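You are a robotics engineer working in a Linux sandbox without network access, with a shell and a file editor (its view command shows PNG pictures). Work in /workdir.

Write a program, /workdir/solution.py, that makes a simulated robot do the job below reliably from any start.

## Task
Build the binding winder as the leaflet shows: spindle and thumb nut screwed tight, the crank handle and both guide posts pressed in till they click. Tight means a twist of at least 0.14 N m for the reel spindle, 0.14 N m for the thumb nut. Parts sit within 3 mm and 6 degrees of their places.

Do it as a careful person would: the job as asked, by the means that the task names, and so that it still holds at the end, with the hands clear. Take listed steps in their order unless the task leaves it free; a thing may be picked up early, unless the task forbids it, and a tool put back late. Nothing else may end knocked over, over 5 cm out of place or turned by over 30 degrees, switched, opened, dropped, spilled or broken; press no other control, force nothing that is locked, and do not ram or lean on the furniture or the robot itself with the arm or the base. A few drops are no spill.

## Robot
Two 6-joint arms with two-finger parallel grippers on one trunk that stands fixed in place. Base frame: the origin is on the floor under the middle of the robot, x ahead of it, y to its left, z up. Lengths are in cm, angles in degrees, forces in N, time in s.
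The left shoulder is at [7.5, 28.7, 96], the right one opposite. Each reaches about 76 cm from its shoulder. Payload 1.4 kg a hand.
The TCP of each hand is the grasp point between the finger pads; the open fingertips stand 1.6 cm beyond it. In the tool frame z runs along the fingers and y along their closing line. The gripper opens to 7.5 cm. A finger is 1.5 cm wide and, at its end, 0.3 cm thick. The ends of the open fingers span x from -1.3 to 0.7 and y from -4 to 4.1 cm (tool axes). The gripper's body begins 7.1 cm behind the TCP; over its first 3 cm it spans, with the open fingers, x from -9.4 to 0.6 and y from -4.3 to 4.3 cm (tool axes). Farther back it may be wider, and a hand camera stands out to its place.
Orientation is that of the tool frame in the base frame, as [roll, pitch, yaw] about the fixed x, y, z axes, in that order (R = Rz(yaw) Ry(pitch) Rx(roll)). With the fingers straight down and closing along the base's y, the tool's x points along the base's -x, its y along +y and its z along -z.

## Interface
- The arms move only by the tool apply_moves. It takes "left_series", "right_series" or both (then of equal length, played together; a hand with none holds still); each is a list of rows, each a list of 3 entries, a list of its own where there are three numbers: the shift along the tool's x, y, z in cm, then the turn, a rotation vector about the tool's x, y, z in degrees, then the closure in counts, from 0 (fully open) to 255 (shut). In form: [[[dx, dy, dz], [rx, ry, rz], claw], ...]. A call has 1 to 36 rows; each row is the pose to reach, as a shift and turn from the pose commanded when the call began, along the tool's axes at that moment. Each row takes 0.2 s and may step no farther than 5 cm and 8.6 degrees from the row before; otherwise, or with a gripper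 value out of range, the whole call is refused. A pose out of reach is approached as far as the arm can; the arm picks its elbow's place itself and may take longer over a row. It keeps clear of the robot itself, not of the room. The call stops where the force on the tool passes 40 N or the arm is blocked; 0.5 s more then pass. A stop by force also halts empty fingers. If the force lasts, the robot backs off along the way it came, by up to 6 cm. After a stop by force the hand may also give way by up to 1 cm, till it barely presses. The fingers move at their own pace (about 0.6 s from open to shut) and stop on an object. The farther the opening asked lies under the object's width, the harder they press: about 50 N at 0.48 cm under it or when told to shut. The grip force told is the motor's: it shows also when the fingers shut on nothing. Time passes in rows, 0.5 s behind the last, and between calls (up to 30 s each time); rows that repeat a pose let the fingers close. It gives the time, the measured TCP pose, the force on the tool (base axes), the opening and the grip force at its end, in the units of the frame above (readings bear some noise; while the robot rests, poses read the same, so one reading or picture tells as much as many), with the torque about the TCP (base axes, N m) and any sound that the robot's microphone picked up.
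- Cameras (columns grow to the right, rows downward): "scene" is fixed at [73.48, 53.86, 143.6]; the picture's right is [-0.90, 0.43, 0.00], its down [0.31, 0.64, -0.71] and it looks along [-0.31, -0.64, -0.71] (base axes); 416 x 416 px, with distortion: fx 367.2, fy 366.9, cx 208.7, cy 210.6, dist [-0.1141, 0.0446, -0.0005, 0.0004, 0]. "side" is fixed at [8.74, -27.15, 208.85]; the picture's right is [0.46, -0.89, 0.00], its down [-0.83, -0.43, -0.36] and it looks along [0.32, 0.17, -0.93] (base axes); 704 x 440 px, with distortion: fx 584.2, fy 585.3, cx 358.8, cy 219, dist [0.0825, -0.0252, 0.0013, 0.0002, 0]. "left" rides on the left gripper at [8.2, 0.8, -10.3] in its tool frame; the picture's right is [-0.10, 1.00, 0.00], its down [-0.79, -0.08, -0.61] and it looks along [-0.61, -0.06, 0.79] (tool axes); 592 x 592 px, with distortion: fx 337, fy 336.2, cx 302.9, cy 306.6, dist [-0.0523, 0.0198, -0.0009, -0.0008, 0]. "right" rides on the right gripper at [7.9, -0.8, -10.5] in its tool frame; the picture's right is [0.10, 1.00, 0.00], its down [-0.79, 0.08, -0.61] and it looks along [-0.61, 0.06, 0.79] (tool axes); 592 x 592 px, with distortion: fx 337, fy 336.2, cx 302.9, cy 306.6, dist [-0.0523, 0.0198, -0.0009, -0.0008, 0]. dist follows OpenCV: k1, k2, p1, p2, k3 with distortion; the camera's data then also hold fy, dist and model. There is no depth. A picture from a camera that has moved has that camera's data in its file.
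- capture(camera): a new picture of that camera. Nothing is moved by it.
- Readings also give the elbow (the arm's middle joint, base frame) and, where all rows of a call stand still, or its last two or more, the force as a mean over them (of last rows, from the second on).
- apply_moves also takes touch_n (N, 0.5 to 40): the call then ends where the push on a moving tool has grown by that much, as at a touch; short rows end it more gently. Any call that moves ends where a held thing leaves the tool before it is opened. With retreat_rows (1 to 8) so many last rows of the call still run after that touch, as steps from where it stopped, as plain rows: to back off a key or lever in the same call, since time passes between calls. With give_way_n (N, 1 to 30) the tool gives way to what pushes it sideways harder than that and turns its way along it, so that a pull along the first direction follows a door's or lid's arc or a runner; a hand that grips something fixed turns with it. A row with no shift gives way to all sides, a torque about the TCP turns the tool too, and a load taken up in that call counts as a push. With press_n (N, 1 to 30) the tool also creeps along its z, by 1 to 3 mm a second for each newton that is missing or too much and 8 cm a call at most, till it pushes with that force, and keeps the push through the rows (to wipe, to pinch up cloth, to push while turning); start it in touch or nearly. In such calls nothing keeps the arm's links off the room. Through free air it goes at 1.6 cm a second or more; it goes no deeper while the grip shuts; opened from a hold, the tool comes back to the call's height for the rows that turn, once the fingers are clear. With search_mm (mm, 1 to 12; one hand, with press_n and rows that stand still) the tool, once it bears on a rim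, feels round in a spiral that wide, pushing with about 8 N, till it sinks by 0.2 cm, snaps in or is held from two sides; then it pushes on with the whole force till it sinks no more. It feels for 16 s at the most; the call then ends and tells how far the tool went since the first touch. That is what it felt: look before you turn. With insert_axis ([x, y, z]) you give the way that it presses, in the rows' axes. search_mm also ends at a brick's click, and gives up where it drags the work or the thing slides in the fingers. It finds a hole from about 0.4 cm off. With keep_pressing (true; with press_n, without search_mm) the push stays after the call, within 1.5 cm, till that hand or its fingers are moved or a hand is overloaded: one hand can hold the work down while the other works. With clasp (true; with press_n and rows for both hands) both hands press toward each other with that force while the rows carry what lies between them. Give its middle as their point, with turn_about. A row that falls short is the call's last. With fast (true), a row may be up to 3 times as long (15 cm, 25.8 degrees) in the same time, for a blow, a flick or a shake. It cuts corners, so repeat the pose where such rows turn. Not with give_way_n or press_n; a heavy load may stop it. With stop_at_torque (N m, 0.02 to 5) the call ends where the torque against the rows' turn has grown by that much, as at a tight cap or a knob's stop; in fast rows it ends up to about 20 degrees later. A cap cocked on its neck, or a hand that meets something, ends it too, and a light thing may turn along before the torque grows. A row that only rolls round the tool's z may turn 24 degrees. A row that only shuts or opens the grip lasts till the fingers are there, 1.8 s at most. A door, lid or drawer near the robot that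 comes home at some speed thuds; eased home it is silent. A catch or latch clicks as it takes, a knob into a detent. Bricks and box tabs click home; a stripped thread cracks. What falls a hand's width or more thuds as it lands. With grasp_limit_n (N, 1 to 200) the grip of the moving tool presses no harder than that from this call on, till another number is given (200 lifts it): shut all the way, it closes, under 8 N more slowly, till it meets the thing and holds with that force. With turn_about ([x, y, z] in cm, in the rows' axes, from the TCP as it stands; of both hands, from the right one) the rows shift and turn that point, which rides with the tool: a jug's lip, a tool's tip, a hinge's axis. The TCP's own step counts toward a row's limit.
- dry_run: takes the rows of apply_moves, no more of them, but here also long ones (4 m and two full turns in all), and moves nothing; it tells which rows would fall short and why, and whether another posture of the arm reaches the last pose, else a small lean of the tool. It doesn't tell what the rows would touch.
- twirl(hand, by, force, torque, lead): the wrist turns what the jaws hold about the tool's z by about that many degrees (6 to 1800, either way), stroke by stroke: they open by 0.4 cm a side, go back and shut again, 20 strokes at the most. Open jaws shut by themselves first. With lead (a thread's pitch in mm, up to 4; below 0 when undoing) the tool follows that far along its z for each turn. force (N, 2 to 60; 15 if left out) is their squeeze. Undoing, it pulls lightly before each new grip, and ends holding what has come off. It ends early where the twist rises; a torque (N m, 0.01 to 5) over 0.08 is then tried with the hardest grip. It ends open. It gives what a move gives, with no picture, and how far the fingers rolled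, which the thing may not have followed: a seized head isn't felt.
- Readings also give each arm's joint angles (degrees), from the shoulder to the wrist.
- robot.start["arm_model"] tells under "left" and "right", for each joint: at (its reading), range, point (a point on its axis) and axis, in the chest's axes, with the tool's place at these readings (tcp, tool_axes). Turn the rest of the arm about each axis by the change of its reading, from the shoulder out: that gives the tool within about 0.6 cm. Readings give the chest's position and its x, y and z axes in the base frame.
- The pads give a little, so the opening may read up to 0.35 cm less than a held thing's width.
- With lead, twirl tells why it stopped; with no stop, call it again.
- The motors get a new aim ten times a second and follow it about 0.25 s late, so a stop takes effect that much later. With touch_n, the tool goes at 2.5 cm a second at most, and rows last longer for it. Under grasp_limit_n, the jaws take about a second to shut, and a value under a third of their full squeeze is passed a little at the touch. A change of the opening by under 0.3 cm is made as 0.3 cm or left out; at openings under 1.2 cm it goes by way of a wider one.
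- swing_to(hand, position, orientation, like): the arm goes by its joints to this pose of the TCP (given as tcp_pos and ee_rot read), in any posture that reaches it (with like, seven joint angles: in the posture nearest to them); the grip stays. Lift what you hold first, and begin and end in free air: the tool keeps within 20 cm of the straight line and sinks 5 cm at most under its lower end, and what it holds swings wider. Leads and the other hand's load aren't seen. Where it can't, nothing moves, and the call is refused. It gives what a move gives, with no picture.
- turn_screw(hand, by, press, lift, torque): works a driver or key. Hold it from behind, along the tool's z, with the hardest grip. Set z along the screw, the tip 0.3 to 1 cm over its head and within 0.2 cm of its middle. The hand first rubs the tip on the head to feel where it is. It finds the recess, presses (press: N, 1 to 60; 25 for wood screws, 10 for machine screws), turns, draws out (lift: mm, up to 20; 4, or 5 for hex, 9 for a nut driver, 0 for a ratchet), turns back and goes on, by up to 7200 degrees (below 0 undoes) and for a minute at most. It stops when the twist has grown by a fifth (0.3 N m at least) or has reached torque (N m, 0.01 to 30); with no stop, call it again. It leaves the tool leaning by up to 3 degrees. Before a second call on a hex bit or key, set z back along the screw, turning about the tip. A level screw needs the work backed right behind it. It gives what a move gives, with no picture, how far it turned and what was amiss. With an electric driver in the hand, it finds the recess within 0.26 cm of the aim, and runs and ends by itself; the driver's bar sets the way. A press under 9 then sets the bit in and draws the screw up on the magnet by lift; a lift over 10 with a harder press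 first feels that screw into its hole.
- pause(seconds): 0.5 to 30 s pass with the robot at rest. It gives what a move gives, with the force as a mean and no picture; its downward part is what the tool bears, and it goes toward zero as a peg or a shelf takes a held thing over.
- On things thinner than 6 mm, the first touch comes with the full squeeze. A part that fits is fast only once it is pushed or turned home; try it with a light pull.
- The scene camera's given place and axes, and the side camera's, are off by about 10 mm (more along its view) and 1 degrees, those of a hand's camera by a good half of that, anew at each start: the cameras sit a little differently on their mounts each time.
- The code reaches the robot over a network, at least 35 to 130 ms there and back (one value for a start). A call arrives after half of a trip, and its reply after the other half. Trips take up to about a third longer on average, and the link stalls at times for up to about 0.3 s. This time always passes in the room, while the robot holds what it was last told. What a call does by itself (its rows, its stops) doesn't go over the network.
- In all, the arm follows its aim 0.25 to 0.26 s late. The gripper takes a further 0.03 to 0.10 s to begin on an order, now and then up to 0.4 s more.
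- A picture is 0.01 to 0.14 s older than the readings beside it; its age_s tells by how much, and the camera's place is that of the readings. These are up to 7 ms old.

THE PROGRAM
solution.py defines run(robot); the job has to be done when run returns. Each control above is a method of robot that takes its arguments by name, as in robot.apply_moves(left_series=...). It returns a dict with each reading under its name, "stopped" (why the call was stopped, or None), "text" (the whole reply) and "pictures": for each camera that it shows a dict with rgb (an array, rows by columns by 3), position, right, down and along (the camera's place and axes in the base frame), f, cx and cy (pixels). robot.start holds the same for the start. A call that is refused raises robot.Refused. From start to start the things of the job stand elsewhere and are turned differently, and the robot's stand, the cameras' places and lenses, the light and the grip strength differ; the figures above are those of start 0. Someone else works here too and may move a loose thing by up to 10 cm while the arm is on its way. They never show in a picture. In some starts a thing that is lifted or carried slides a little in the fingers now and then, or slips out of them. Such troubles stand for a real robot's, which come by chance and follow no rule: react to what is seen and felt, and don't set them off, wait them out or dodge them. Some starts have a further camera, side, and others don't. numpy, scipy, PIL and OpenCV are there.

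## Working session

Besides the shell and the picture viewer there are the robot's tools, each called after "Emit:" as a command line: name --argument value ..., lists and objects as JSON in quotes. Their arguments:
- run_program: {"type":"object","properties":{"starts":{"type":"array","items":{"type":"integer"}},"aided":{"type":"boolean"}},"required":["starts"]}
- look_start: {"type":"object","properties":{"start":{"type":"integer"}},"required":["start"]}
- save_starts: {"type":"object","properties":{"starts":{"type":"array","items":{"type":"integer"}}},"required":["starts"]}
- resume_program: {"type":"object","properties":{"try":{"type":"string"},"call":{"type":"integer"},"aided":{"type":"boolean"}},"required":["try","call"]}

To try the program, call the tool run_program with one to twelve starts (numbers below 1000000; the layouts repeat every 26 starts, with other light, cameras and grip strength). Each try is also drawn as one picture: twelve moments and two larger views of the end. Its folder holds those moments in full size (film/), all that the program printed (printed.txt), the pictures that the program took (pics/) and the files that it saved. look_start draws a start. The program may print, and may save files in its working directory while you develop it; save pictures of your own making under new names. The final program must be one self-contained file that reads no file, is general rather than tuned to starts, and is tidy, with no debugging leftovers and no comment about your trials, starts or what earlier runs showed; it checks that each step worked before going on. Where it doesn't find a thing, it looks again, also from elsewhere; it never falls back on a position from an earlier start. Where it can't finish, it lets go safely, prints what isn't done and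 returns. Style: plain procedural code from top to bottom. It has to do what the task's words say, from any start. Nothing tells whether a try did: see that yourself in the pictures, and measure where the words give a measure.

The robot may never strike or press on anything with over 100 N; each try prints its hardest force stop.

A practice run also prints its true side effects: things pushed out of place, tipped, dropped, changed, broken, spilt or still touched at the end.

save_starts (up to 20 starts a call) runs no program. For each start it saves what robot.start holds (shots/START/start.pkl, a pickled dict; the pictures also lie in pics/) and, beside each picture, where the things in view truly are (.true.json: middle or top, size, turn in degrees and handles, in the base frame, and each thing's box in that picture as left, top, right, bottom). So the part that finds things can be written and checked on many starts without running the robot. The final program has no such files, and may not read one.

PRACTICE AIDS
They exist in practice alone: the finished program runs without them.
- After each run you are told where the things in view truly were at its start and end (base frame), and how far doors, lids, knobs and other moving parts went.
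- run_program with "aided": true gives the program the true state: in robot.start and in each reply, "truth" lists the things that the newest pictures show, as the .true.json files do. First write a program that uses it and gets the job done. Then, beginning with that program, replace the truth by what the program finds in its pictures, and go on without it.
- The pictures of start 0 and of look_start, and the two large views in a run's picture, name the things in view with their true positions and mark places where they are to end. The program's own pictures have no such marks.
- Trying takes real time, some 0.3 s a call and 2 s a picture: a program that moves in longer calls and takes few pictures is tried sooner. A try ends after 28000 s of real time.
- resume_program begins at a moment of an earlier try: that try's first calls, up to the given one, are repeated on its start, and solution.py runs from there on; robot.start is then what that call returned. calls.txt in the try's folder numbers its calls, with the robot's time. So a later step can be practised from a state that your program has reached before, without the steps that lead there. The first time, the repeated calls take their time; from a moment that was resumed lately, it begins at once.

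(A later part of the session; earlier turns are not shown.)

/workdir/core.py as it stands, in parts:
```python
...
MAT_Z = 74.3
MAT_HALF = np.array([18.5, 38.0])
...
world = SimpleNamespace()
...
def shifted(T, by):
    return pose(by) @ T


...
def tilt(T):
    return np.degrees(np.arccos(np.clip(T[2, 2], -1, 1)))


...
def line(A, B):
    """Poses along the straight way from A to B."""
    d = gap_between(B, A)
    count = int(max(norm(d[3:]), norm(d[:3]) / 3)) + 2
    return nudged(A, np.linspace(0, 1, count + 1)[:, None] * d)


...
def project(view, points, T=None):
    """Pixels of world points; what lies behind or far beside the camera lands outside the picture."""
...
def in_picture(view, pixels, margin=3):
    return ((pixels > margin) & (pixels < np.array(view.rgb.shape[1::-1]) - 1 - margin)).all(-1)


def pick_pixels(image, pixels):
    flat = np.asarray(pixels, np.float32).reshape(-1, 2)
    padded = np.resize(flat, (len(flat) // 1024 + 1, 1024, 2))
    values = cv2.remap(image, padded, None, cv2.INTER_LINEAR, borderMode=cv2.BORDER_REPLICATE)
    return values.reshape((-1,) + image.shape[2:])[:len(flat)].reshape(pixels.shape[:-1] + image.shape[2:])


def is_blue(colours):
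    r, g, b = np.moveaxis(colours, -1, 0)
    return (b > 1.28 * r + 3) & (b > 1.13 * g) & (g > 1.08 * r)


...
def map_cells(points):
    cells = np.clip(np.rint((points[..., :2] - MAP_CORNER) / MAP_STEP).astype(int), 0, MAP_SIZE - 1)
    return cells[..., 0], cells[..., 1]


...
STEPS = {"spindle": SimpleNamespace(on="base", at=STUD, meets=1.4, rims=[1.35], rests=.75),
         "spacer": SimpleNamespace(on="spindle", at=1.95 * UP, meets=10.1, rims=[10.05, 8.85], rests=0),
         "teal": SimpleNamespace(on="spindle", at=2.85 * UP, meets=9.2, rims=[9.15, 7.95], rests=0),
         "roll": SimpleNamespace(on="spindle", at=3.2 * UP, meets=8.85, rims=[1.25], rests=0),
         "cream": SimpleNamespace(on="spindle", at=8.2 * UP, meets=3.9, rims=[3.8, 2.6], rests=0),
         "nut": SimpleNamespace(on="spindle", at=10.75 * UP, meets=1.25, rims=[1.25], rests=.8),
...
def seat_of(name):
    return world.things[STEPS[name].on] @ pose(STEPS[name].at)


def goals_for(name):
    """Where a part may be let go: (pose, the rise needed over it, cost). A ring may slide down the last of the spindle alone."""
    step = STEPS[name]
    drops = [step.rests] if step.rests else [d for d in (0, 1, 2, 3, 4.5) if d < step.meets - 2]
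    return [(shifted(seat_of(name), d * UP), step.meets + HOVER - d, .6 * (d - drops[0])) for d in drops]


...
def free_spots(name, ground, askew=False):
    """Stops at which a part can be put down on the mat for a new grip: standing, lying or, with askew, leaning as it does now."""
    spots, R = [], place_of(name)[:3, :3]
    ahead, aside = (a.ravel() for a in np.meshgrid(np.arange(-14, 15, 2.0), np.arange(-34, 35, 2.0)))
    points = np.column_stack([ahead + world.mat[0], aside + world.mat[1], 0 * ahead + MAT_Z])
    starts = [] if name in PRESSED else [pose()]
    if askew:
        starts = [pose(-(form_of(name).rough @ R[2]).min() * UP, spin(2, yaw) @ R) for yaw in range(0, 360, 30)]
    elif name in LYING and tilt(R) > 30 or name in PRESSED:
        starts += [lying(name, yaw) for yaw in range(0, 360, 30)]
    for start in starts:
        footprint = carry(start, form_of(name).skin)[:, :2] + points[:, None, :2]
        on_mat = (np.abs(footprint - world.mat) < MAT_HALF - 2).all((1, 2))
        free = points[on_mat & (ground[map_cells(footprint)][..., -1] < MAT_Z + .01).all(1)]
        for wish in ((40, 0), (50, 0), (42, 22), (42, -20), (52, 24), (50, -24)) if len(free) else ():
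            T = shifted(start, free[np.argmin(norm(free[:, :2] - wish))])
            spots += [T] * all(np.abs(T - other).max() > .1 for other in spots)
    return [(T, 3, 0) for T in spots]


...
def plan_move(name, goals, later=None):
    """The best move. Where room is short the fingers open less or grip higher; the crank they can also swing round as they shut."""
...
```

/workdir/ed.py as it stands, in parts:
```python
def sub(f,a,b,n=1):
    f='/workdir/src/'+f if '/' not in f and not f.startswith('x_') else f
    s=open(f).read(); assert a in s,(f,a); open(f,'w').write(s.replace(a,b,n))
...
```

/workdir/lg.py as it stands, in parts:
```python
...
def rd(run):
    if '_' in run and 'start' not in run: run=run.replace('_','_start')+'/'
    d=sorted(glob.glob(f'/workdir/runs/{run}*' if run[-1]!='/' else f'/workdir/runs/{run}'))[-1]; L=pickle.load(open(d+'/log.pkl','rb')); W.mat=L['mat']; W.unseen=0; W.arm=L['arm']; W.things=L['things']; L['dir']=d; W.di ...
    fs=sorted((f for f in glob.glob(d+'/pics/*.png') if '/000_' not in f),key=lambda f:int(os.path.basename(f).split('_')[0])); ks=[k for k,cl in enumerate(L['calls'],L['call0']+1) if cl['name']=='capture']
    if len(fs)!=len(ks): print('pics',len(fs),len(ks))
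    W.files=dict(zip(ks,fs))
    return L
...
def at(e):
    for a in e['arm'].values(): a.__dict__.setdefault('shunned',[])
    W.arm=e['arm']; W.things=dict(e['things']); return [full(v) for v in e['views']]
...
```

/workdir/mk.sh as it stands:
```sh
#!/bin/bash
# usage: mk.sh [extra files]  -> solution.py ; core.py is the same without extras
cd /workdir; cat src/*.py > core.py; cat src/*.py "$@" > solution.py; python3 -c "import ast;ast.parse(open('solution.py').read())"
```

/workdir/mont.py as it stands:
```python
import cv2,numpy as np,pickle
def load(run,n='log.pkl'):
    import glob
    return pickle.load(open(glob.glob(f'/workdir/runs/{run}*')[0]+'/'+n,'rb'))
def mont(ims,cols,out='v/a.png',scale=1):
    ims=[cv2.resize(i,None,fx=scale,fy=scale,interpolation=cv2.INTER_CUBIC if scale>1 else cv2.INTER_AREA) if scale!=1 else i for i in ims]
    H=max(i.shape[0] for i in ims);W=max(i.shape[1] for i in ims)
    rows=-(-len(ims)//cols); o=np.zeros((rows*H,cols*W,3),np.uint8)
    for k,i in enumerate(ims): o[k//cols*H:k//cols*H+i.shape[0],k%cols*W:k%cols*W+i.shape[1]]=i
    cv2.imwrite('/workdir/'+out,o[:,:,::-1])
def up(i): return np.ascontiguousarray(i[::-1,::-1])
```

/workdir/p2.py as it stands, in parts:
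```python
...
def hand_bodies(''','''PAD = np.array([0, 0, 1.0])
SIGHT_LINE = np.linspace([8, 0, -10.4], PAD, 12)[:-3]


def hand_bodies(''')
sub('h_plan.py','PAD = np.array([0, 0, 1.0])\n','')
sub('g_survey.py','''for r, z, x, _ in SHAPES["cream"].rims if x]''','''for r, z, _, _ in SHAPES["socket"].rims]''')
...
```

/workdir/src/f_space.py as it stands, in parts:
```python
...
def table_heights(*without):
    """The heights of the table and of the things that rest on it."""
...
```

```bash
cd /workdir; cat ed.py; python3 - <<'E'
from ed import *
sub('h_plan','''    ahead, aside = (a.ravel() for a in np.meshgrid(np.arange(-14, 15, 2.0), np.arange(-34, 35, 2.0)))
''','''    ahead, aside = (a.ravel() for a in np.meshgrid(np.arange(-14, 15, 1.0), np.arange(-34, 35, 2.0)))
    border, margin = (.8, -2) if name in ("teal", "cream") else (2, -1)
''')
sub('h_plan','''< MAT_HALF - 2).all((1, 2))
        free = points[on_mat & (ground[map_cells(footprint)][..., -1] < MAT_Z + .01).all(1)]''','''< MAT_HALF - border).all((1, 2))
        free = points[on_mat & (ground[map_cells(footprint)][..., margin] < MAT_Z + .01).all(1)]''')
E
./mk.sh x_dbg.py
cat > t63.py <<'E'
import lg,numpy as np,core as c,time
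from core import *
for run in ('047_113','044_87'):
  L=lg.rd(run)
  e=[e for e in L['log'] if e['text'].startswith('confirm spacer')][0]
  for dx in (0,1,2):
    lg.at(e); world.arms_apart=5.8
    for n in ('base','spindle'): world.things[n]=shifted(world.things[n],(dx,0,0))
    out=[]
    for name in list(STEPS)[1:]:
        t=time.time(); p=plan_move(name,goals_for(name))
        out.append('%s %s %.0f %s %.1f (%.0fs)'%(name,p.hand[0],180-tilt(p.hold.poses[0]),'F' if p.final else 'mat',p.cost,time.time()-t))
        world.things[name]=seat_of(name)
    print(run,dx,world.things['spindle'][:2,3],' | '.join(out))
E
python3 t63.py
```

```text
def sub(f,a,b,n=1):
    f='/workdir/src/'+f if '/' not in f and not f.startswith('x_') else f
    s=open(f).read(); assert a in s,(f,a); open(f,'w').write(s.replace(a,b,n))
def between(f,a,b,new):
    f='/workdir/src/'+f if '/' not in f and not f.startswith('x_') else f
    s=open(f).read(); i=s.index(a); j=s.index(b,i) if b else len(s); open(f,'w').write(s[:i]+new+s[j:])
047_113 0 [68.45  2.38] spacer l 55 F 8.7 (0s) | teal l 35 F inf (0s) | roll l 65 F 1.9 (0s) | cream r 57 F 3.1 (0s) | nut l 55 F 4.9 (0s) | crank r 85 F 2.1 (0s) | post1 l 70 F 1.2 (0s) | post2 l 55 F 0.4 (0s)
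047_113 1 [69.45  2.38] spacer l 35 F inf (1s) | teal l 35 F inf (0s) | roll l 65 F 2.1 (0s) | cream r 60 F 9.0 (0s) | nut l 35 F inf (1s) | crank r 85 F 2.1 (0s) | post1 l 70 F 1.2 (0s) | post2 l 55 F 0.4 (0s)
047_113 2 [70.45  2.38] spacer l 35 F inf (1s) | teal l 35 F inf (0s) | roll l 65 F 2.2 (0s) | cream l 10 F inf (0s) | nut l 35 F inf (1s) | crank r 85 F 2.1 (0s) | post1 l 70 F 1.2 (0s) | post2 l 55 F 0.4 (0s)
044_87 0 [64.94  3.05] spacer r 55 F 5.5 (0s) | teal l 55 F 7.5 (0s) | roll l 65 F 2.5 (0s) | cream r 57 F 2.7 (0s) | nut r 55 F 4.9 (0s) | crank r 80 F 1.8 (0s) | post1 l 70 F 1.2 (0s) | post2 l 55 F 0.4 (0s)
044_87 1 [65.94  3.05] spacer l 35 F inf (1s) | teal l 57 F 13.4 (0s) | roll l 60 F 5.0 (0s) | cream r 55 mat 14.0 (0s) | nut l 35 F inf (1s) | crank r 80 F 1.8 (0s) | post1 l 70 F 1.2 (0s) | post2 l 55 F 0.4 (0s)
044_87 2 [66.94  3.05] spacer l 35 F inf (1s) | teal l 35 F inf (0s) | roll l 65 F 4.9 (0s) | cream l 10 F inf (0s) | nut l 35 F inf (1s) | crank r 80 F 1.8 (0s) | post1 l 70 F 1.2 (0s) | post2 l 55 F 0.4 (0s)Traceback (most recent call last):
  File "<stdin>", line 2, in <module>
  File "/workdir/ed.py", line 3, in sub
    s=open(f).read(); assert a in s,(f,a); open(f,'w').write(s.replace(a,b,n))
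      ~~~~^^^
FileNotFoundError: [Errno 2] No such file or directory: '/workdir/src/h_plan'
```

```bash
cd /workdir; python3 - <<'E'
from ed import *
sub('h_plan.py','''    ahead, aside = (a.ravel() for a in np.meshgrid(np.arange(-14, 15, 2.0), np.arange(-34, 35, 2.0)))
''','''    ahead, aside = (a.ravel() for a in np.meshgrid(np.arange(-15, 15, 1.0), np.arange(-34, 35, 2.0)))
    border, margin = (.8, -2) if name in ("teal", "cream") else (2, -1)
''')
sub('h_plan.py','''< MAT_HALF - 2).all((1, 2))
        free = points[on_mat & (ground[map_cells(footprint)][..., -1] < MAT_Z + .01).all(1)]''','''< MAT_HALF - border).all((1, 2))
        free = points[on_mat & (ground[map_cells(footprint)][..., margin] < MAT_Z + .01).all(1)]''')
E
./mk.sh x_dbg.py; python3 t63.py
```

```text
047_113 0 [68.45  2.38] spacer l 55 F 8.7 (0s) | teal l 35 F inf (0s) | roll l 65 F 1.9 (0s) | cream r 57 F 3.1 (0s) | nut l 55 F 4.9 (0s) | crank r 85 F 2.1 (0s) | post1 l 70 F 1.2 (0s) | post2 l 55 F 0.4 (0s)
047_113 1 [69.45  2.38] spacer l 35 F inf (1s) | teal l 35 F inf (0s) | roll l 65 F 2.1 (0s) | cream r 60 F 9.0 (0s) | nut l 35 F inf (1s) | crank r 85 F 2.1 (0s) | post1 l 70 F 1.2 (0s) | post2 l 55 F 0.4 (0s)
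047_113 2 [70.45  2.38] spacer l 35 F inf (1s) | teal l 35 F inf (0s) | roll l 65 F 2.2 (0s) | cream l 10 F inf (0s) | nut l 35 F inf (1s) | crank r 85 F 2.1 (0s) | post1 l 70 F 1.2 (0s) | post2 l 55 F 0.4 (0s)
044_87 0 [64.94  3.05] spacer r 55 F 5.5 (0s) | teal l 55 F 7.5 (0s) | roll l 65 F 2.5 (0s) | cream r 57 F 2.7 (0s) | nut r 55 F 4.9 (0s) | crank r 80 F 1.8 (0s) | post1 l 70 F 1.2 (0s) | post2 l 55 F 0.4 (0s)
044_87 1 [65.94  3.05] spacer l 35 F inf (1s) | teal l 57 F 13.4 (0s) | roll l 60 F 5.0 (0s) | cream r 42 mat 13.2 (0s) | nut l 35 F inf (1s) | crank r 80 F 1.8 (0s) | post1 l 70 F 1.2 (0s) | post2 l 55 F 0.4 (0s)
044_87 2 [66.94  3.05] spacer l 35 F inf (1s) | teal l 35 F inf (1s) | roll l 65 F 4.9 (0s) | cream l 10 F inf (0s) | nut l 35 F inf (1s) | crank r 80 F 1.8 (0s) | post1 l 70 F 1.2 (0s) | post2 l 55 F 0.4 (0s)
```

```bash
cd /workdir; grep -n "table_heights" src/*; grep -n "20.2" old/src_v*/*.py | head; cat shots/9/pics/000_scene.true.json | head -c 1500
```

```text
src/f_space.py:18:def table_heights(*without):
src/f_space.py:34:    heights = np.maximum(table_heights(*without), MAT_Z + np.max([leaflet, beside_mat, own_shelf, 0 * x + world.unseen], axis=0))
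src/g_survey.py:206:    return cv2.erode(table_heights(name), np.ones((3, 3), np.uint8))
old/src_v3/f_space.py:20:    heights = (MAT_Z - .3 * (np.abs(MAP - world.mat) > MAT_HALF).any(-1) - 3 * (MAP[..., 0] < world.mat[0] - 20.2)).astype(np.float32)
old/src_v4/f_space.py:20:    heights = (MAT_Z - .3 * (np.abs(MAP - world.mat) > MAT_HALF).any(-1) - 3 * (MAP[..., 0] < world.mat[0] - 20.2)).astype(np.float32)
old/src_v5/f_space.py:20:    heights = (MAT_Z - .3 * (np.abs(MAP - world.mat) > MAT_HALF).any(-1) - 3 * (MAP[..., 0] < world.mat[0] - 20.2)).astype(np.float32)
old/src_v6/f_space.py:20:    heights = (MAT_Z - .3 * (np.abs(MAP - world.mat) > MAT_HALF).any(-1) - 3 * (MAP[..., 0] < world.mat[0] - 20.2)).astype(np.float32)
old/src_v7/f_space.py:20:    heights = (MAT_Z - .3 * (np.abs(MAP - world.mat) > MAT_HALF).any(-1) - 3 * (MAP[..., 0] < world.mat[0] - 20.2)).astype(np.float32)
old/src_v8/f_space.py:20:    heights = (MAT_Z - .3 * (np.abs(MAP - world.mat) > MAT_HALF).any(-1) - 3 * (MAP[..., 0] < world.mat[0] - 20.2)).astype(np.float32)
{"time_s": 0.0, "things": [{"name": "spacer ring", "centre": [49.2, 17.5, 74.7], "size": [4.0, 4.0, 0.9], "yaw": -103.0, "tilt": 0, "foot_top_z": [74.3, 75.2], "box": [218, 259, 235, 276]}, {"name": "teal reel flange", "centre": [72.8, 35.2, 75.1], "size": [11.2, 11.2, 1.6], "yaw": -74.0, "tilt": 0, "foot_top_z": [74.3, 75.9], "box": [77, 257, 125, 301]}, {"name": "pink binding roll", "centre": [49.2, 33.0, 77.2], "size": [5.6, 5.6, 5.8], "yaw": 117.0, "tilt": 0, "foot_top_z": [74.3, 80.1], "box": [176, 299, 204, 335]}, {"name": "cream reel flange", "centre": [67.1, -22.1, 75.5], "size": [11.2, 11.2, 2.4], "yaw": -156.0, "tilt": 0, "foot_top_z": [74.3, 76.7], "box": [222, 123, 259, 151]}, {"name": "reel spindle", "centre": [49.2, 10.4, 75.5],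 "size": [3.6, 3.6, 12.0], "yaw": 166.0, "tilt": 98, "foot_top_z": [72.8, 78.2], "box": [225, 219, 254, 265]}, {"name": "thumb nut", "centre": [47.1, -12.7, 75.0], "size": [3.0, 3.0, 1.5], "yaw": -160.0, "tilt": 0, "foot_top_z": [74.3, 75.8], "box": [283, 180, 295, 190]}, {"name": "crank handle", "centre": [47.1, -20.7, 75.2], "size": [1.9, 1.9, 3.7], "yaw": 21.0, "tilt": 84, "foot_top_z": [73.7, 76.7], "box": [297, 161, 305, 172]}, {"name": "guide post", "centre": [53.2, -12.3, 80.3], "size": [1.4, 1.4, 10.9], "yaw": -90.0, "tilt": 0, "foot_top_z": [74.9, 85.8], "box": [266, 148, 275, 176]}, {"name": "guide post", "centre": [53.2, -16.5, 80.3], "size": [1.4, 1.4, 10.9], "yaw": -90.0, "tilt": 0, "foot_top_z": [74.9, 85.8], "box": [273, 13
```

```bash
cd /workdir; ls runs/047_start113/ runs/047_start113/film | head -60; cat src/g_survey.py
```

```text
runs/047_start113/:
calls.txt
cp_spacer_245.pkl
cp_spindle_48.pkl
cp_teal_285.pkl
film
film.png
log.pkl
pics
printed.txt
solution.py

runs/047_start113/film:
00_0s.png
01_40s.png
02_64s.png
03_111s.png
04_190s.png
05_241s.png
06_349s.png
07_435s.png
08_604s.png
09_835s.png
10_929s.png
11_1038s.png


# ---------------------------------------------------------------- finding the things

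def find_mat():
    """Finds the middle of the blue mat in new pictures of all the cameras."""
    x, y = np.meshgrid(np.arange(15, 100, .5), np.arange(-70, 70, .5), indexing="ij")
    votes = np.zeros(x.shape, np.float32)
    for camera in world.robot.start["pictures"]:
        view = make_view(world.robot.capture(camera=camera)["pictures"][camera])
        pixels = project(view, np.stack([x, y, 0 * x + MAT_Z], -1))
        colours = pick_pixels(view.smooth, pixels)
        pale = (colours.min(-1) > .75 * colours.max(-1)) & (colours.min(-1) > 90)
        votes += in_picture(view, pixels) * (is_blue(colours) - .5 * pale - .05)
    score = cv2.boxFilter(votes, -1, tuple(int(n) for n in 4 * MAT_HALF[::-1] + 1), normalize=False, borderType=cv2.BORDER_CONSTANT)
    if score.max() < 800:
        raise Trouble("the mat is not in view")
    best = np.unravel_index(score.argmax(), score.shape)
    world.mat = np.array([x[best], y[best]])


def survey(hand):
    """Looks over this hand's side of the mat from many postures."""
    views = []
    for ahead, aside, turn, pitch, distance in ((-9, 27, -25, 5, 30), (7, 29, 25, 25, 30), (9, 14, -35, 30, 28), (-11, 12, 40, -10, 27),
                                                (-2, 22, 0, 45, 34), (10, 2, 30, 35, 30), (-10, -2, -40, 10, 27), (3, -8, 0, 25, 32),
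                                                (-13, 20, -70, 15, 27), (0, 8, 65, 15, 27)):
        point = np.array([world.mat[0] + ahead, world.mat[1] + SIDE[hand] * aside, MAT_Z])
        found = viewpoints(hand, point, distance, heading(point - shoulder(hand)) + SIDE[hand] * turn, pitch)
        if found:
            travel(hand, found[0][1], 7.5)
            views.append(look(hand))
    return views


# For each thing: its colour, and which of its bodies have it.
LOOKS = {"base": ("wood", slice(2, 3)), "block": ("wood", slice(1)), "teal": ("teal", slice(2)), "cream": ("cream", slice(3)),
         "roll": ("pink", slice(1)), "spacer": ("red", slice(1)), "nut": ("brass", slice(2)), "spindle": ("black", slice(2)),
         "crank": ("black", slice(2, 4)), "post": ("steel", slice(3))}


def enough(name):
    """The share of its outline that must be found. Bare steel and black on black give few edges."""
    return {"spindle": .36, "crank": .55}.get(name, .5)


def core_of(name):
    """The vertices of the coloured part of a thing, and their middle."""
    points = np.unique(np.vstack([body.points for body in form_of(name).bodies[LOOKS[name.rstrip("12")][1]]]), axis=0)
    return points, (points.min(0) + points.max(0)) / 2


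def colour_of(view, kind):
    """Where the picture shows that colour, once the mat has been given its usual blue."""
    sample = view.smooth[::4, ::4].reshape(-1, 3)
    blue = is_blue(sample)
    r, g, b = np.moveaxis(view.smooth * ([60, 85, 130] / np.median(sample[blue], axis=0) if blue.sum() > 50 else 1) + 1, -1, 0)
    green, blue = g / r, b / r
    pixels = np.moveaxis(np.indices(r.shape)[::-1, ::8, ::8], 0, -1)
    on_mat = (np.abs(drop(view.T, rays(view, pixels)) - world.mat) < MAT_HALF - .5).all(1)
    on_mat = cv2.resize(on_mat.reshape(pixels.shape[:2]).astype(np.float32), r.shape[::-1])
    grey = (np.abs(green - 1.06) < .15) & (np.abs(blue - 1.15) < .3)
    return {"wood": (green > .7) & (green < .93) & (blue > .5) & (blue < green - .08), "teal": (green > 1.5) & (b < 1.25 * g),
            "cream": grey & (r > 175 - 65 * on_mat), "pink": (green > .42) & (green < .88) & (blue > green - .02), "red": (green < .48) & (blue < .55),
            "brass": (green > .62) & (green < 1.2) & (blue < np.where(r > 200, .66, .58) * green), "black": (blue < 1.55) & (blue > .75) & (green > .85) & (g < 72),
            "steel": grey & (r > 55) & (r < 140)}[kind]


def screen(view, name):
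    """For each pixel: up to what height other things may hide this one there. It is huge on the hands and on things of like colour."""
    fronts = [(999, T, body) for hand, (S, gap) in view.hands.items() for T, body in hand_bodies(S, gap, hand != view.hand)]
    for other in set(world.things) - {name}:
        T, alike = place_of(other), LOOKS[other.rstrip("12")][0] == LOOKS[name.rstrip("12")][0]
        fronts += [(999 if alike else carry(T, body.points)[:, 2].max(), T, body) for body in form_of(other).bodies]
    heights = np.zeros(view.rgb.shape[:2], np.float32)
    for height, T, body in sorted(fronts, key=lambda front: front[0]):
        points = carry(T, body.points)
        pixels = project(view, points[(points - view.T[:3, 3]) @ view.T[:3, 2] > 1])
        if len(pixels) > 2:
            cv2.fillConvexPoly(heights, cv2.convexHull(np.rint(pixels).astype(np.int32)), float(height))
    return cv2.dilate(heights, np.ones((5, 5), np.uint8))


def colour_masks(name, views):
    return [(view, np.dstack([colour_of(view, LOOKS[name.rstrip("12")][0]).astype(np.float32), screen(view, name)])) for view in views]


def votes_for(points, masks):
    """The share of the views in which each point shows the thing's colour, of those in which it would."""
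    hits, seen = 0, .4
    for view, mask in masks:
        pixels = project(view, points)
        colour, hidden = np.moveaxis(pick_pixels(mask, pixels), -1, 0)
        weight = in_picture(view, pixels) * (hidden < 150) / (1 + (norm(points - view.T[:3, 3]) / 45) ** 4)
        hits, seen = hits + weight * colour, seen + weight * np.where(hidden < points[..., 2], 1, np.maximum(colour, .15))
    return hits / seen


def best_patches(name, masks, ground):
    """Where on the table a patch of the thing's colour and size stands out best; for a box, also how it is turned."""
    box, size = form_of(name).box, np.ptp(core_of(name)[0], axis=0)
    grid = np.stack(np.meshgrid(np.arange(-19.8, 23, .33), np.arange(-47, 47, .33), indexing="ij"), -1) + world.mat
    reach = int(1.5 * size[0]) + 8
    cells = np.moveaxis(np.indices((2 * reach + 1,) * 2) - reach, 0, -1) * .33
    scores, yaws = [], []
    for lift in [box[2] - .2] if box else np.arange(.5, size.max() / 2 + 1.5, .8)[:5]:
        votes = votes_for(np.dstack([grid, ground[map_cells(grid)] + lift]), masks).astype(np.float32)
        for yaw in np.arange(-90, 90, 5.0) if box else [0]:
            outside = (np.abs(cells @ spin(2, yaw)[:2, :2]) - size[:2] / 2).max(-1) if box else norm(cells) - .4 * size[0]
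            inner, rim = outside < 0, (outside > (.3 if box else .8)) & (outside < 2)
            scores.append(cv2.filter2D(votes, -1, (inner / inner.sum() - .8 * rim / rim.sum()).astype(np.float32)))
            yaws.append(yaw)
    score, patches = np.max(scores, axis=0) * np.where((np.abs(grid - world.mat) > MAT_HALF).any(-1), .6, 1), []
    while len(patches) < 4 and score.max() > .12:
        k = np.unravel_index(score.argmax(), score.shape)
        patches.append(pose([*grid[k], MAT_Z], spin(2, yaws[np.argmax([s[k] for s in scores])])))
        score[norm(grid - grid[k]) < max(2.5, size.max() / 2)] = 0
    return patches


def border_distances(mask):
    """For each pixel of a colour mask: how far the border of its patches is, holes aside."""
    patches = binary_fill_holes(cv2.morphologyEx(mask[..., 0].astype(np.uint8), cv2.MORPH_OPEN, np.ones((3, 3), np.uint8))).astype(np.uint8)
    return np.dstack([sum(cv2.distanceTransform(side, cv2.DIST_L2, 3) for side in (patches, 1 - patches)), mask[..., 1]])


def silhouette_scores(points, borders, slack):
    """For sets of vertices: how near their outermost ones lie to the border of the colour (0 to 1)."""
    ways, score = circle(1, 0, count=14)[:, :2], 0
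    for view, border in borders:
        pixels = project(view, points)
        tips = np.take_along_axis(pixels, (pixels @ ways.T).argmax(1)[..., None], 1)
        distance, hidden = np.moveaxis(pick_pixels(border, tips), -1, 0)
        miss = distance * norm(points.mean((0, 1)) - view.T[:3, 3]) / view.K[0, 0] / slack
        score = score + np.where(in_picture(view, tips) & (hidden < points[..., 2].mean(1, keepdims=True) + 3), 1 / (1 + miss ** 2), .4).mean(1)
    return score / len(borders)


def shaft_scores(poses, borders):
    """How clearly a bar shows along the spindle's shaft at each of these poses (0 to 1)."""
    points, score = carry(poses, np.outer(np.arange(2.5, 10.6, .8), UP)), 0
    for view, border in borders:
        side = unit(np.cross(poses[:, None, :3, 2], points - view.T[:3, 3]))
        pixels = project(view, points + np.array([-1, -.3, .3, 1])[:, None, None, None] * side)
        a, b, c, d = pick_pixels(view.smooth, pixels)
        bar = np.minimum(norm(a - b), norm(d - c)) / (norm(a + d) / 2 + 60) * ~(is_blue(b) & is_blue(c))
        score = score + (bar.clip(0, .25) * 4 * in_picture(view, pixels).all(0) * (pick_pixels(border, pixels[1])[..., 1] < points[..., 2])).mean(1)
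    return score / len(borders)


def resting_poses(name, spot, borders, ground, slants):
    """Poses near a spot in which the thing rests on something and fits the patches of its colour, the best first.

    Each slant is improved on its own; after every round the worse half drops out."""
    (core, middle), random = core_of(name), np.random.default_rng(0)
    poses, size = pose(spot, slants), norm(core - middle).max()
    for spread in (1, 1, .7, .5, .35, .25, .15):
        steps = random.normal(0, [9, 9, 9, size / 4, size / 4, 0], (max(12, 600 // len(poses)), 6)) * spread
        steps[0], steps[:, :3] = 0, steps[:, :3] * (len(slants) > 2)
        trials = nudged(poses[:, None].repeat(len(steps), 1).reshape(-1, 4, 4), np.tile(steps, (len(poses), 1)))
        trials[:, 2, 3] += lifts(name, trials @ pose(-middle), ground)
        score = silhouette_scores(carry(trials, core - middle), borders, spread * (.3 + size / 8))
        score -= .08 * carry(trials, [form_of(name).weight - middle])[:, 0, 2]
        if name == "spindle":
            score += .6 * shaft_scores(trials @ pose(-middle), borders)
        score = score.reshape(len(poses), -1)
        order = np.argsort(-score.max(1))[:max(16, len(poses) // 2)]
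        poses = trials.reshape(*score.shape, 4, 4)[order, score.argmax(1)[order]]
    distinct = [T for k, T in enumerate(poses) if not k or (poses[:k, :3, 2] @ T[:3, 2]).max() < .98]
    return [T @ pose(-middle) for T in distinct[:3]]


def flipped(name, T):
    middle = core_of(name)[1]
    return T @ pose(middle, spin(0, 180)) @ pose(-middle)


def guesses(name, patch, masks, ground, upright):
    """Rough poses of a thing whose colour shows at a patch on the table: upright ones, or those at any slant."""
    if form_of(name).box:
        poses = [patch, patch @ pose(R=spin(2, 180))][:2 * upright]
        return sorted(poses, key=lambda T: -T[:3, 0] @ world.things[name][:3, 0])[:1] if name in world.things else poses
    near = nearest_views([view for view, _ in masks], patch[:3, 3], 6)
    borders = [(view, border_distances(mask)) for view, mask in masks if any(view is v for v in near)]
    slants = [spin(2, yaw) @ spin(1, slope) for slope in np.arange(14, 180, 14)
              for yaw in np.arange(0, 360, 14 / np.sin(np.radians(slope)))]
    if not borders:
        return []
    if upright:
        return resting_poses(name, patch[:3, 3], borders, ground, np.eye(3)[None])
    poses = resting_poses(name, patch[:3, 3], borders, ground, np.array(slants))
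    poses = [sorted([T, flipped(name, T)], key=tilt) if name != "spindle" else [T] for T in poses]
    return [T for both in poses for T in both[:1 if name in ("spacer", "roll") else 2]]


def nearest_views(views, point, count):
    shown = [v for v in views if in_picture(v, project(v, point), 15) and not blocked(point[None], v.T[:3, 3], hand_bodies(*v.hands[v.hand], False), .3)[0]]
    return sorted(shown, key=lambda v: norm(v.T[:3, 3] - point))[:count]


def middle_of(name, T):
    return carry(T, form_of(name).top / 2 * UP)


def resting_ground(name):
    return cv2.erode(table_heights(name), np.ones((3, 3), np.uint8))


def lifts(name, poses, ground):
    """By how much a thing at these poses must rise or sink to touch the ground."""
    points = carry(poses, form_of(name).rough)
    return (ground[map_cells(points)] - points[..., 2]).max(-1)


def at_rest(name, T):
    """The pose near T in which a thing's weight lies lowest, over the same spot."""
    middle, ground = carry(T, form_of(name).weight), resting_ground(name)
    for step in (3, .6):
        turns = step * (np.indices((15, 15, 1)).reshape(3, -1).T - [7, 7, 0])
        poses = pose(middle, rot(turns)) @ pose(-middle) @ T
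        rise = lifts(name, poses, ground)
        T = poses[np.argmin(rise + .002 * norm(turns))]
    return shifted(T, lifts(name, T, ground) * UP)


def settle_fit(name, T, views, loose=1.0):
    """Fits a thing that rests somewhere near T. Returns its pose and the share of its outline that was found."""
    views, about = nearest_views(views, middle_of(name, T), 8), core_of(name)[1][2]
    spread = np.array([.1, .1, 4 * loose, loose / 2, loose / 2, .03])
    if tilt(T) < 1:
        T, share = fit_nearby(name, T, views, spread, .72 * (form_of(name).box is not None))
    else:
        free, free_share = fit_pose(name, T, views, [12, 12, 12, .5, .5, .2 if len(views) > 1 else .08], about=about)
        for _ in range(2):
            T = at_rest(name, T)
            T, share = fit_pose(name, T, views, spread if tilt(T) < 1 else [1, 1, 12, .5, .5, .06], about=about)
        if free_share - .12 > share:
            T, share = free, free_share - .12
    if name == "cream":
        turns = T @ pose(R=spin(2, np.arange(0, 360, 1.5)))
        T, share = fit_pose(name, turns[np.argmax(socket_scores(turns, views))], views, spread, reaches=(3, 2, 2))
    return T, share


def socket_scores(turns, views):
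    """How well the edges of the cream flange's socket show at each of these poses."""
    score = np.zeros(len(turns))
    rims = [(circle(r, z, *SOCKET[:2], 24), r) for r, z, _, _ in SHAPES["socket"].rims]
    local = np.vstack([ring for ring, _ in rims])
    ways = np.vstack([np.cross(UP, ring - SOCKET) / r for ring, r in rims])
    for view in views:
        pixels = project(view, carry(turns, local))
        normals = unit(project(view, carry(turns, local + .05 * ways)) - pixels)[..., ::-1] * [1, -1]
        shown = in_picture(view, pixels) & (pick_pixels(screen(view, "cream"), pixels) < turns[0, 2, 3] + 1.5)
        sharp = np.minimum(contrast(view, pixels, normals), .12)
        score += (shown * (sharp - sharp[shown].mean())).sum(1) / norm(view.T[:3, 3] - turns[0, :3, 3]) if shown.any() else 0
    return score


def search(name, views):
    """The pose at which the views show a thing best, and its share; no pose if they don't show it."""
    if name.startswith("post") and "block" in world.things:
        taken = [world.things[other][:3, 3] for other in ("post1", "post2") if other != name and other in world.things]
        starts = [T for T in world.things["block"] @ pose(BLOCK_SEATS) if all(norm(T[:3, 3] - p) > 1 for p in taken)]
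        T, share = max((settle_fit(name, T, views, .2) for T in starts), key=lambda fit: fit[1])
        if share > .5:
            return T, share
    best, most = None, enough(name) - .05
    masks, ground = colour_masks(name, views), resting_ground(name)
    for patch in best_patches(name, masks, ground):
        for upright in (True, False):
            for T in guesses(name, patch, masks, ground, upright) if most < .72 else ():
                T, share = settle_fit(name, T, views)
                share *= min(1, exposure(name, T, nearest_views(views, middle_of(name, T), 4)) / .7)
                if name == "spindle":
                    share *= min(1, .4 + votes_for(carry(T, circle(1.2, .9)), masks).mean())
                note("guess", name, T[:3, 3], tilt(T), share)
                if share > most:
                    best, most = T, share + .02
        if most > max(enough(name) + .1, .52):
            break
    note("find_in", name, most - .02, view=views)
    return best, most - .02


def find_in(name, views):
    """Finds a thing in the views. Tells whether it did."""
    T = search(name, views)[0]
    if T is not None:
        moved_to(name, T)
    return T is not None


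def look_all_over():
    views = []
    for hand in HANDS:
        if world.arm[hand].held is None:
            views += survey(hand)
            park(hand)
    return views


def free_hands(point):
    """The empty hands, the one nearer to the point first."""
    return sorted((hand for hand in HANDS if world.arm[hand].held is None), key=lambda hand: norm(shoulder(hand) - point))


def look_closely(name):
    """A near view of a thing; two from different sides if it does not stand upright."""
    T = world.things[name]
    points = carry(T, np.outer([.1, .5, .9], form_of(name).top * UP))
    for hand in free_hands(points[1]):
        views = []
        for turn in (0,) if tilt(T) < 1 else (-35, 35):
            views += look_at(hand, points, [name], heading(points[1] - shoulder(hand)) + turn, 15, 26 if name == "base" else 19)
        if views:
            return views
    return []


def look_around(point):
    views = []
    for hand in free_hands(point):
        for turn in (-35, 35):
            views += look_at(hand, [*point[:2], MAT_Z + 1], [], heading(point - shoulder(hand)) + turn, 10, 30)
        park(hand)
    return views


def refind(name, views):
    """Finds a thing anew in near views of the place where it was. Returns how far from there it is, and its share."""
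    T = world.things[name]
    starts = [T, flipped(name, T)] if name == "crank" and tilt(T) > 30 else [T]
    found, share = max((settle_fit(name, start, views) for start in starts), key=lambda fit: fit[1])
    note("confirm", name, share, gap_between(found, T), view=views)
    if share < .62:
        other, other_share = search(name, views)
        if other is not None and other_share > share + .02:
            found, share = other, other_share
    if share > enough(name) - .05:
        moved_to(name, found)
    return norm(middle_of(name, found) - middle_of(name, T)), share


def find(name):
    """Makes sure where a thing is. If it isn't where it was, the search goes round that place and then all over the mat."""
    misses = 0
    for _ in range(7):
        views = look_closely(name) if name in world.things else []
        moved, share = refind(name, views) if views else (0, 0)
        if moved < 3 and share > enough(name) - .05 * (misses > 0):
            return
        if moved < 3 or share < enough(name) - .05:
            misses += 1
            if misses > 3:
                break
            world.unseen = 6
            views += look_around(world.things[name][:3, 3]) if misses == 1 and name in world.things else look_all_over()
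            world.unseen = 0
            find_in(name, views)
    raise Trouble("the " + name + " is not to be found")
```

```bash
cd /workdir; cat > t64.py <<'E'
import lg,numpy as np,core as c,glob,cv2
from core import *
from mont import mont
ims=[]
runs=sorted(glob.glob('runs/04[4-7]_start*'))
for d in runs:
    try: L=lg.rd(d.split('/')[-1].replace('start',''))
    except Exception as ex: print(d,ex); continue
    es=[e for e in L['log'] if e['text'].startswith('survey')]
    if not es: continue
    vs=lg.at(es[0])
    # strip: x from mat-28..mat-14 ; median over y and views of rectified colours
    xs=np.arange(-28,-13,.1); ys=np.arange(-30,30,.5)
    G=np.stack(np.meshgrid(xs,ys,indexing='ij'),-1)+world.mat; P=np.dstack([G,0*G[...,0]+MAT_Z-.2])
    acc=[]
    for v in vs:
        px=project(v,P); col=pick_pixels(v.smooth,px).astype(float); col[~in_picture(v,px)]=np.nan; acc.append(col)
    m=np.nanmedian(np.array(acc),axis=(0,2))
    ims.append(np.repeat(np.nan_to_num(m)[None],8,0))
    b=is_blue(np.nan_to_num(m)); 
    ims.append(np.zeros((1,len(xs),3)))
im=np.vstack(ims).astype(np.uint8); im=cv2.resize(im,None,fx=6,fy=2,interpolation=cv2.INTER_NEAREST)
for x in (-23,-20.2,-18.5): cv2.line(im,(int((x+28)*60),0),(int((x+28)*60),10000),(255,0,0),1)
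cv2.imwrite('v/a.png',im[:,:,::-1]); print(im.shape)
E
python3 t64.py 2>&1 | grep -v -i warn | tail
```

```text
runs/045_start107 [Errno 2] No such file or directory: '/workdir/runs/045_start107//log.pkl'
runs/045_start108 [Errno 2] No such file or directory: '/workdir/runs/045_start108//log.pkl'
runs/045_start109 [Errno 2] No such file or directory: '/workdir/runs/045_start109//log.pkl'
runs/045_start110 [Errno 2] No such file or directory: '/workdir/runs/045_start110//log.pkl'
runs/045_start111 [Errno 2] No such file or directory: '/workdir/runs/045_start111//log.pkl'
runs/045_start112 [Errno 2] No such file or directory: '/workdir/runs/045_start112//log.pkl'
runs/045_start113 [Errno 2] No such file or directory: '/workdir/runs/045_start113//log.pkl'
runs/045_start114 [Errno 2] No such file or directory: '/workdir/runs/045_start114//log.pkl'
runs/045_start115 [Errno 2] No such file or directory: '/workdir/runs/045_start115//log.pkl'
(450, 900, 3)
```

View /workdir/v/a.png

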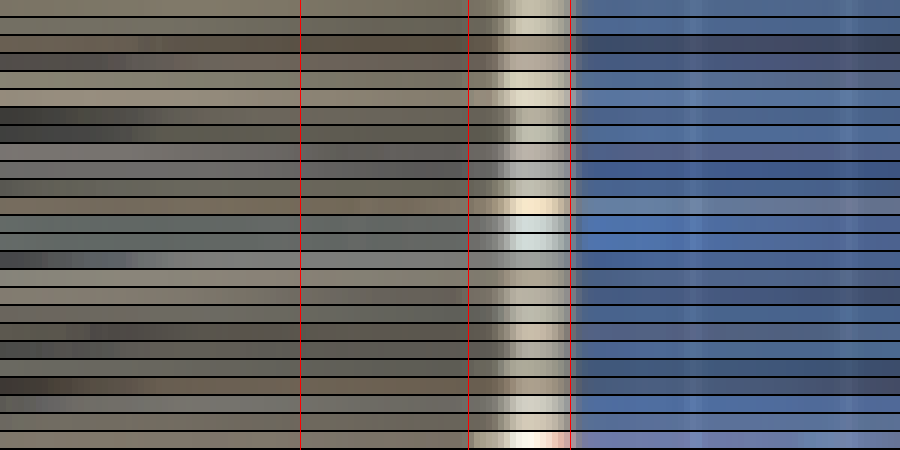

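```bash
cd /workdir; python3 - <<'E'
from ed import *
sub('f_space.py','''    heights = np.maximum(table_heights(*without), MAT_Z + np.max([leaflet, beside_mat, own_shelf, 0 * x + world.unseen], axis=0))
''','''    in_room = np.max([leaflet, beside_mat, own_shelf, 0 * x + world.unseen], axis=0)
    heights = np.maximum(table_heights(*without), MAT_Z + in_room - 3 * ((in_room == 0) & (ahead < -21)))
''')
E
./mk.sh x_dbg.py; python3 t63.py
```

```text
047_113 0 [68.45  2.38] spacer r 60 F 1.2 (0s) | teal l 52 mat 8.2 (0s) | roll l 65 F 1.6 (0s) | cream r 57 F 3.1 (0s) | nut l 62 F 0.7 (0s) | crank r 85 F 2.1 (0s) | post1 l 70 F 1.2 (0s) | post2 l 55 F 0.4 (0s)
047_113 1 [69.45  2.38] spacer r 62 F 1.7 (0s) | teal l 52 mat 8.5 (0s) | roll l 75 F 1.9 (0s) | cream r 42 mat 7.3 (0s) | nut l 62 F 0.9 (0s) | crank r 85 F 2.1 (0s) | post1 l 70 F 1.2 (0s) | post2 l 55 F 0.4 (0s)
047_113 2 [70.45  2.38] spacer r 62 F 2.4 (0s) | teal l 52 mat 9.3 (0s) | roll l 70 F 1.5 (0s) | cream r 42 mat 8.0 (0s) | nut l 62 F 1.5 (0s) | crank r 85 F 2.1 (0s) | post1 l 70 F 1.2 (0s) | post2 l 55 F 0.4 (0s)
044_87 0 [64.94  3.05] spacer r 60 F 1.0 (0s) | teal l 55 F 7.5 (0s) | roll l 70 F 1.2 (0s) | cream r 57 F 2.7 (0s) | nut r 62 F 0.7 (0s) | crank r 80 F 1.8 (0s) | post1 l 70 F 1.2 (0s) | post2 l 55 F 0.4 (0s)
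044_87 1 [65.94  3.05] spacer r 60 F 1.5 (0s) | teal l 52 mat 8.8 (0s) | roll l 70 F 1.5 (0s) | cream r 42 mat 7.2 (0s) | nut r 62 F 0.9 (0s) | crank r 80 F 1.8 (0s) | post1 l 70 F 1.2 (0s) | post2 l 55 F 0.4 (0s)
044_87 2 [66.94  3.05] spacer r 62 F 2.0 (0s) | teal l 52 mat 9.4 (0s) | roll l 75 F 1.9 (0s) | cream r 42 mat 7.9 (0s) | nut r 62 F 1.4 (0s) | crank r 80 F 1.8 (0s) | post1 l 70 F 1.2 (0s) | post2 l 55 F 0.4 (0s)
```

```bash
cd /workdir; cp -r src old/src_v9; grep -n "^RESUME" solution.py
```

```text
2328:RESUME = None
```

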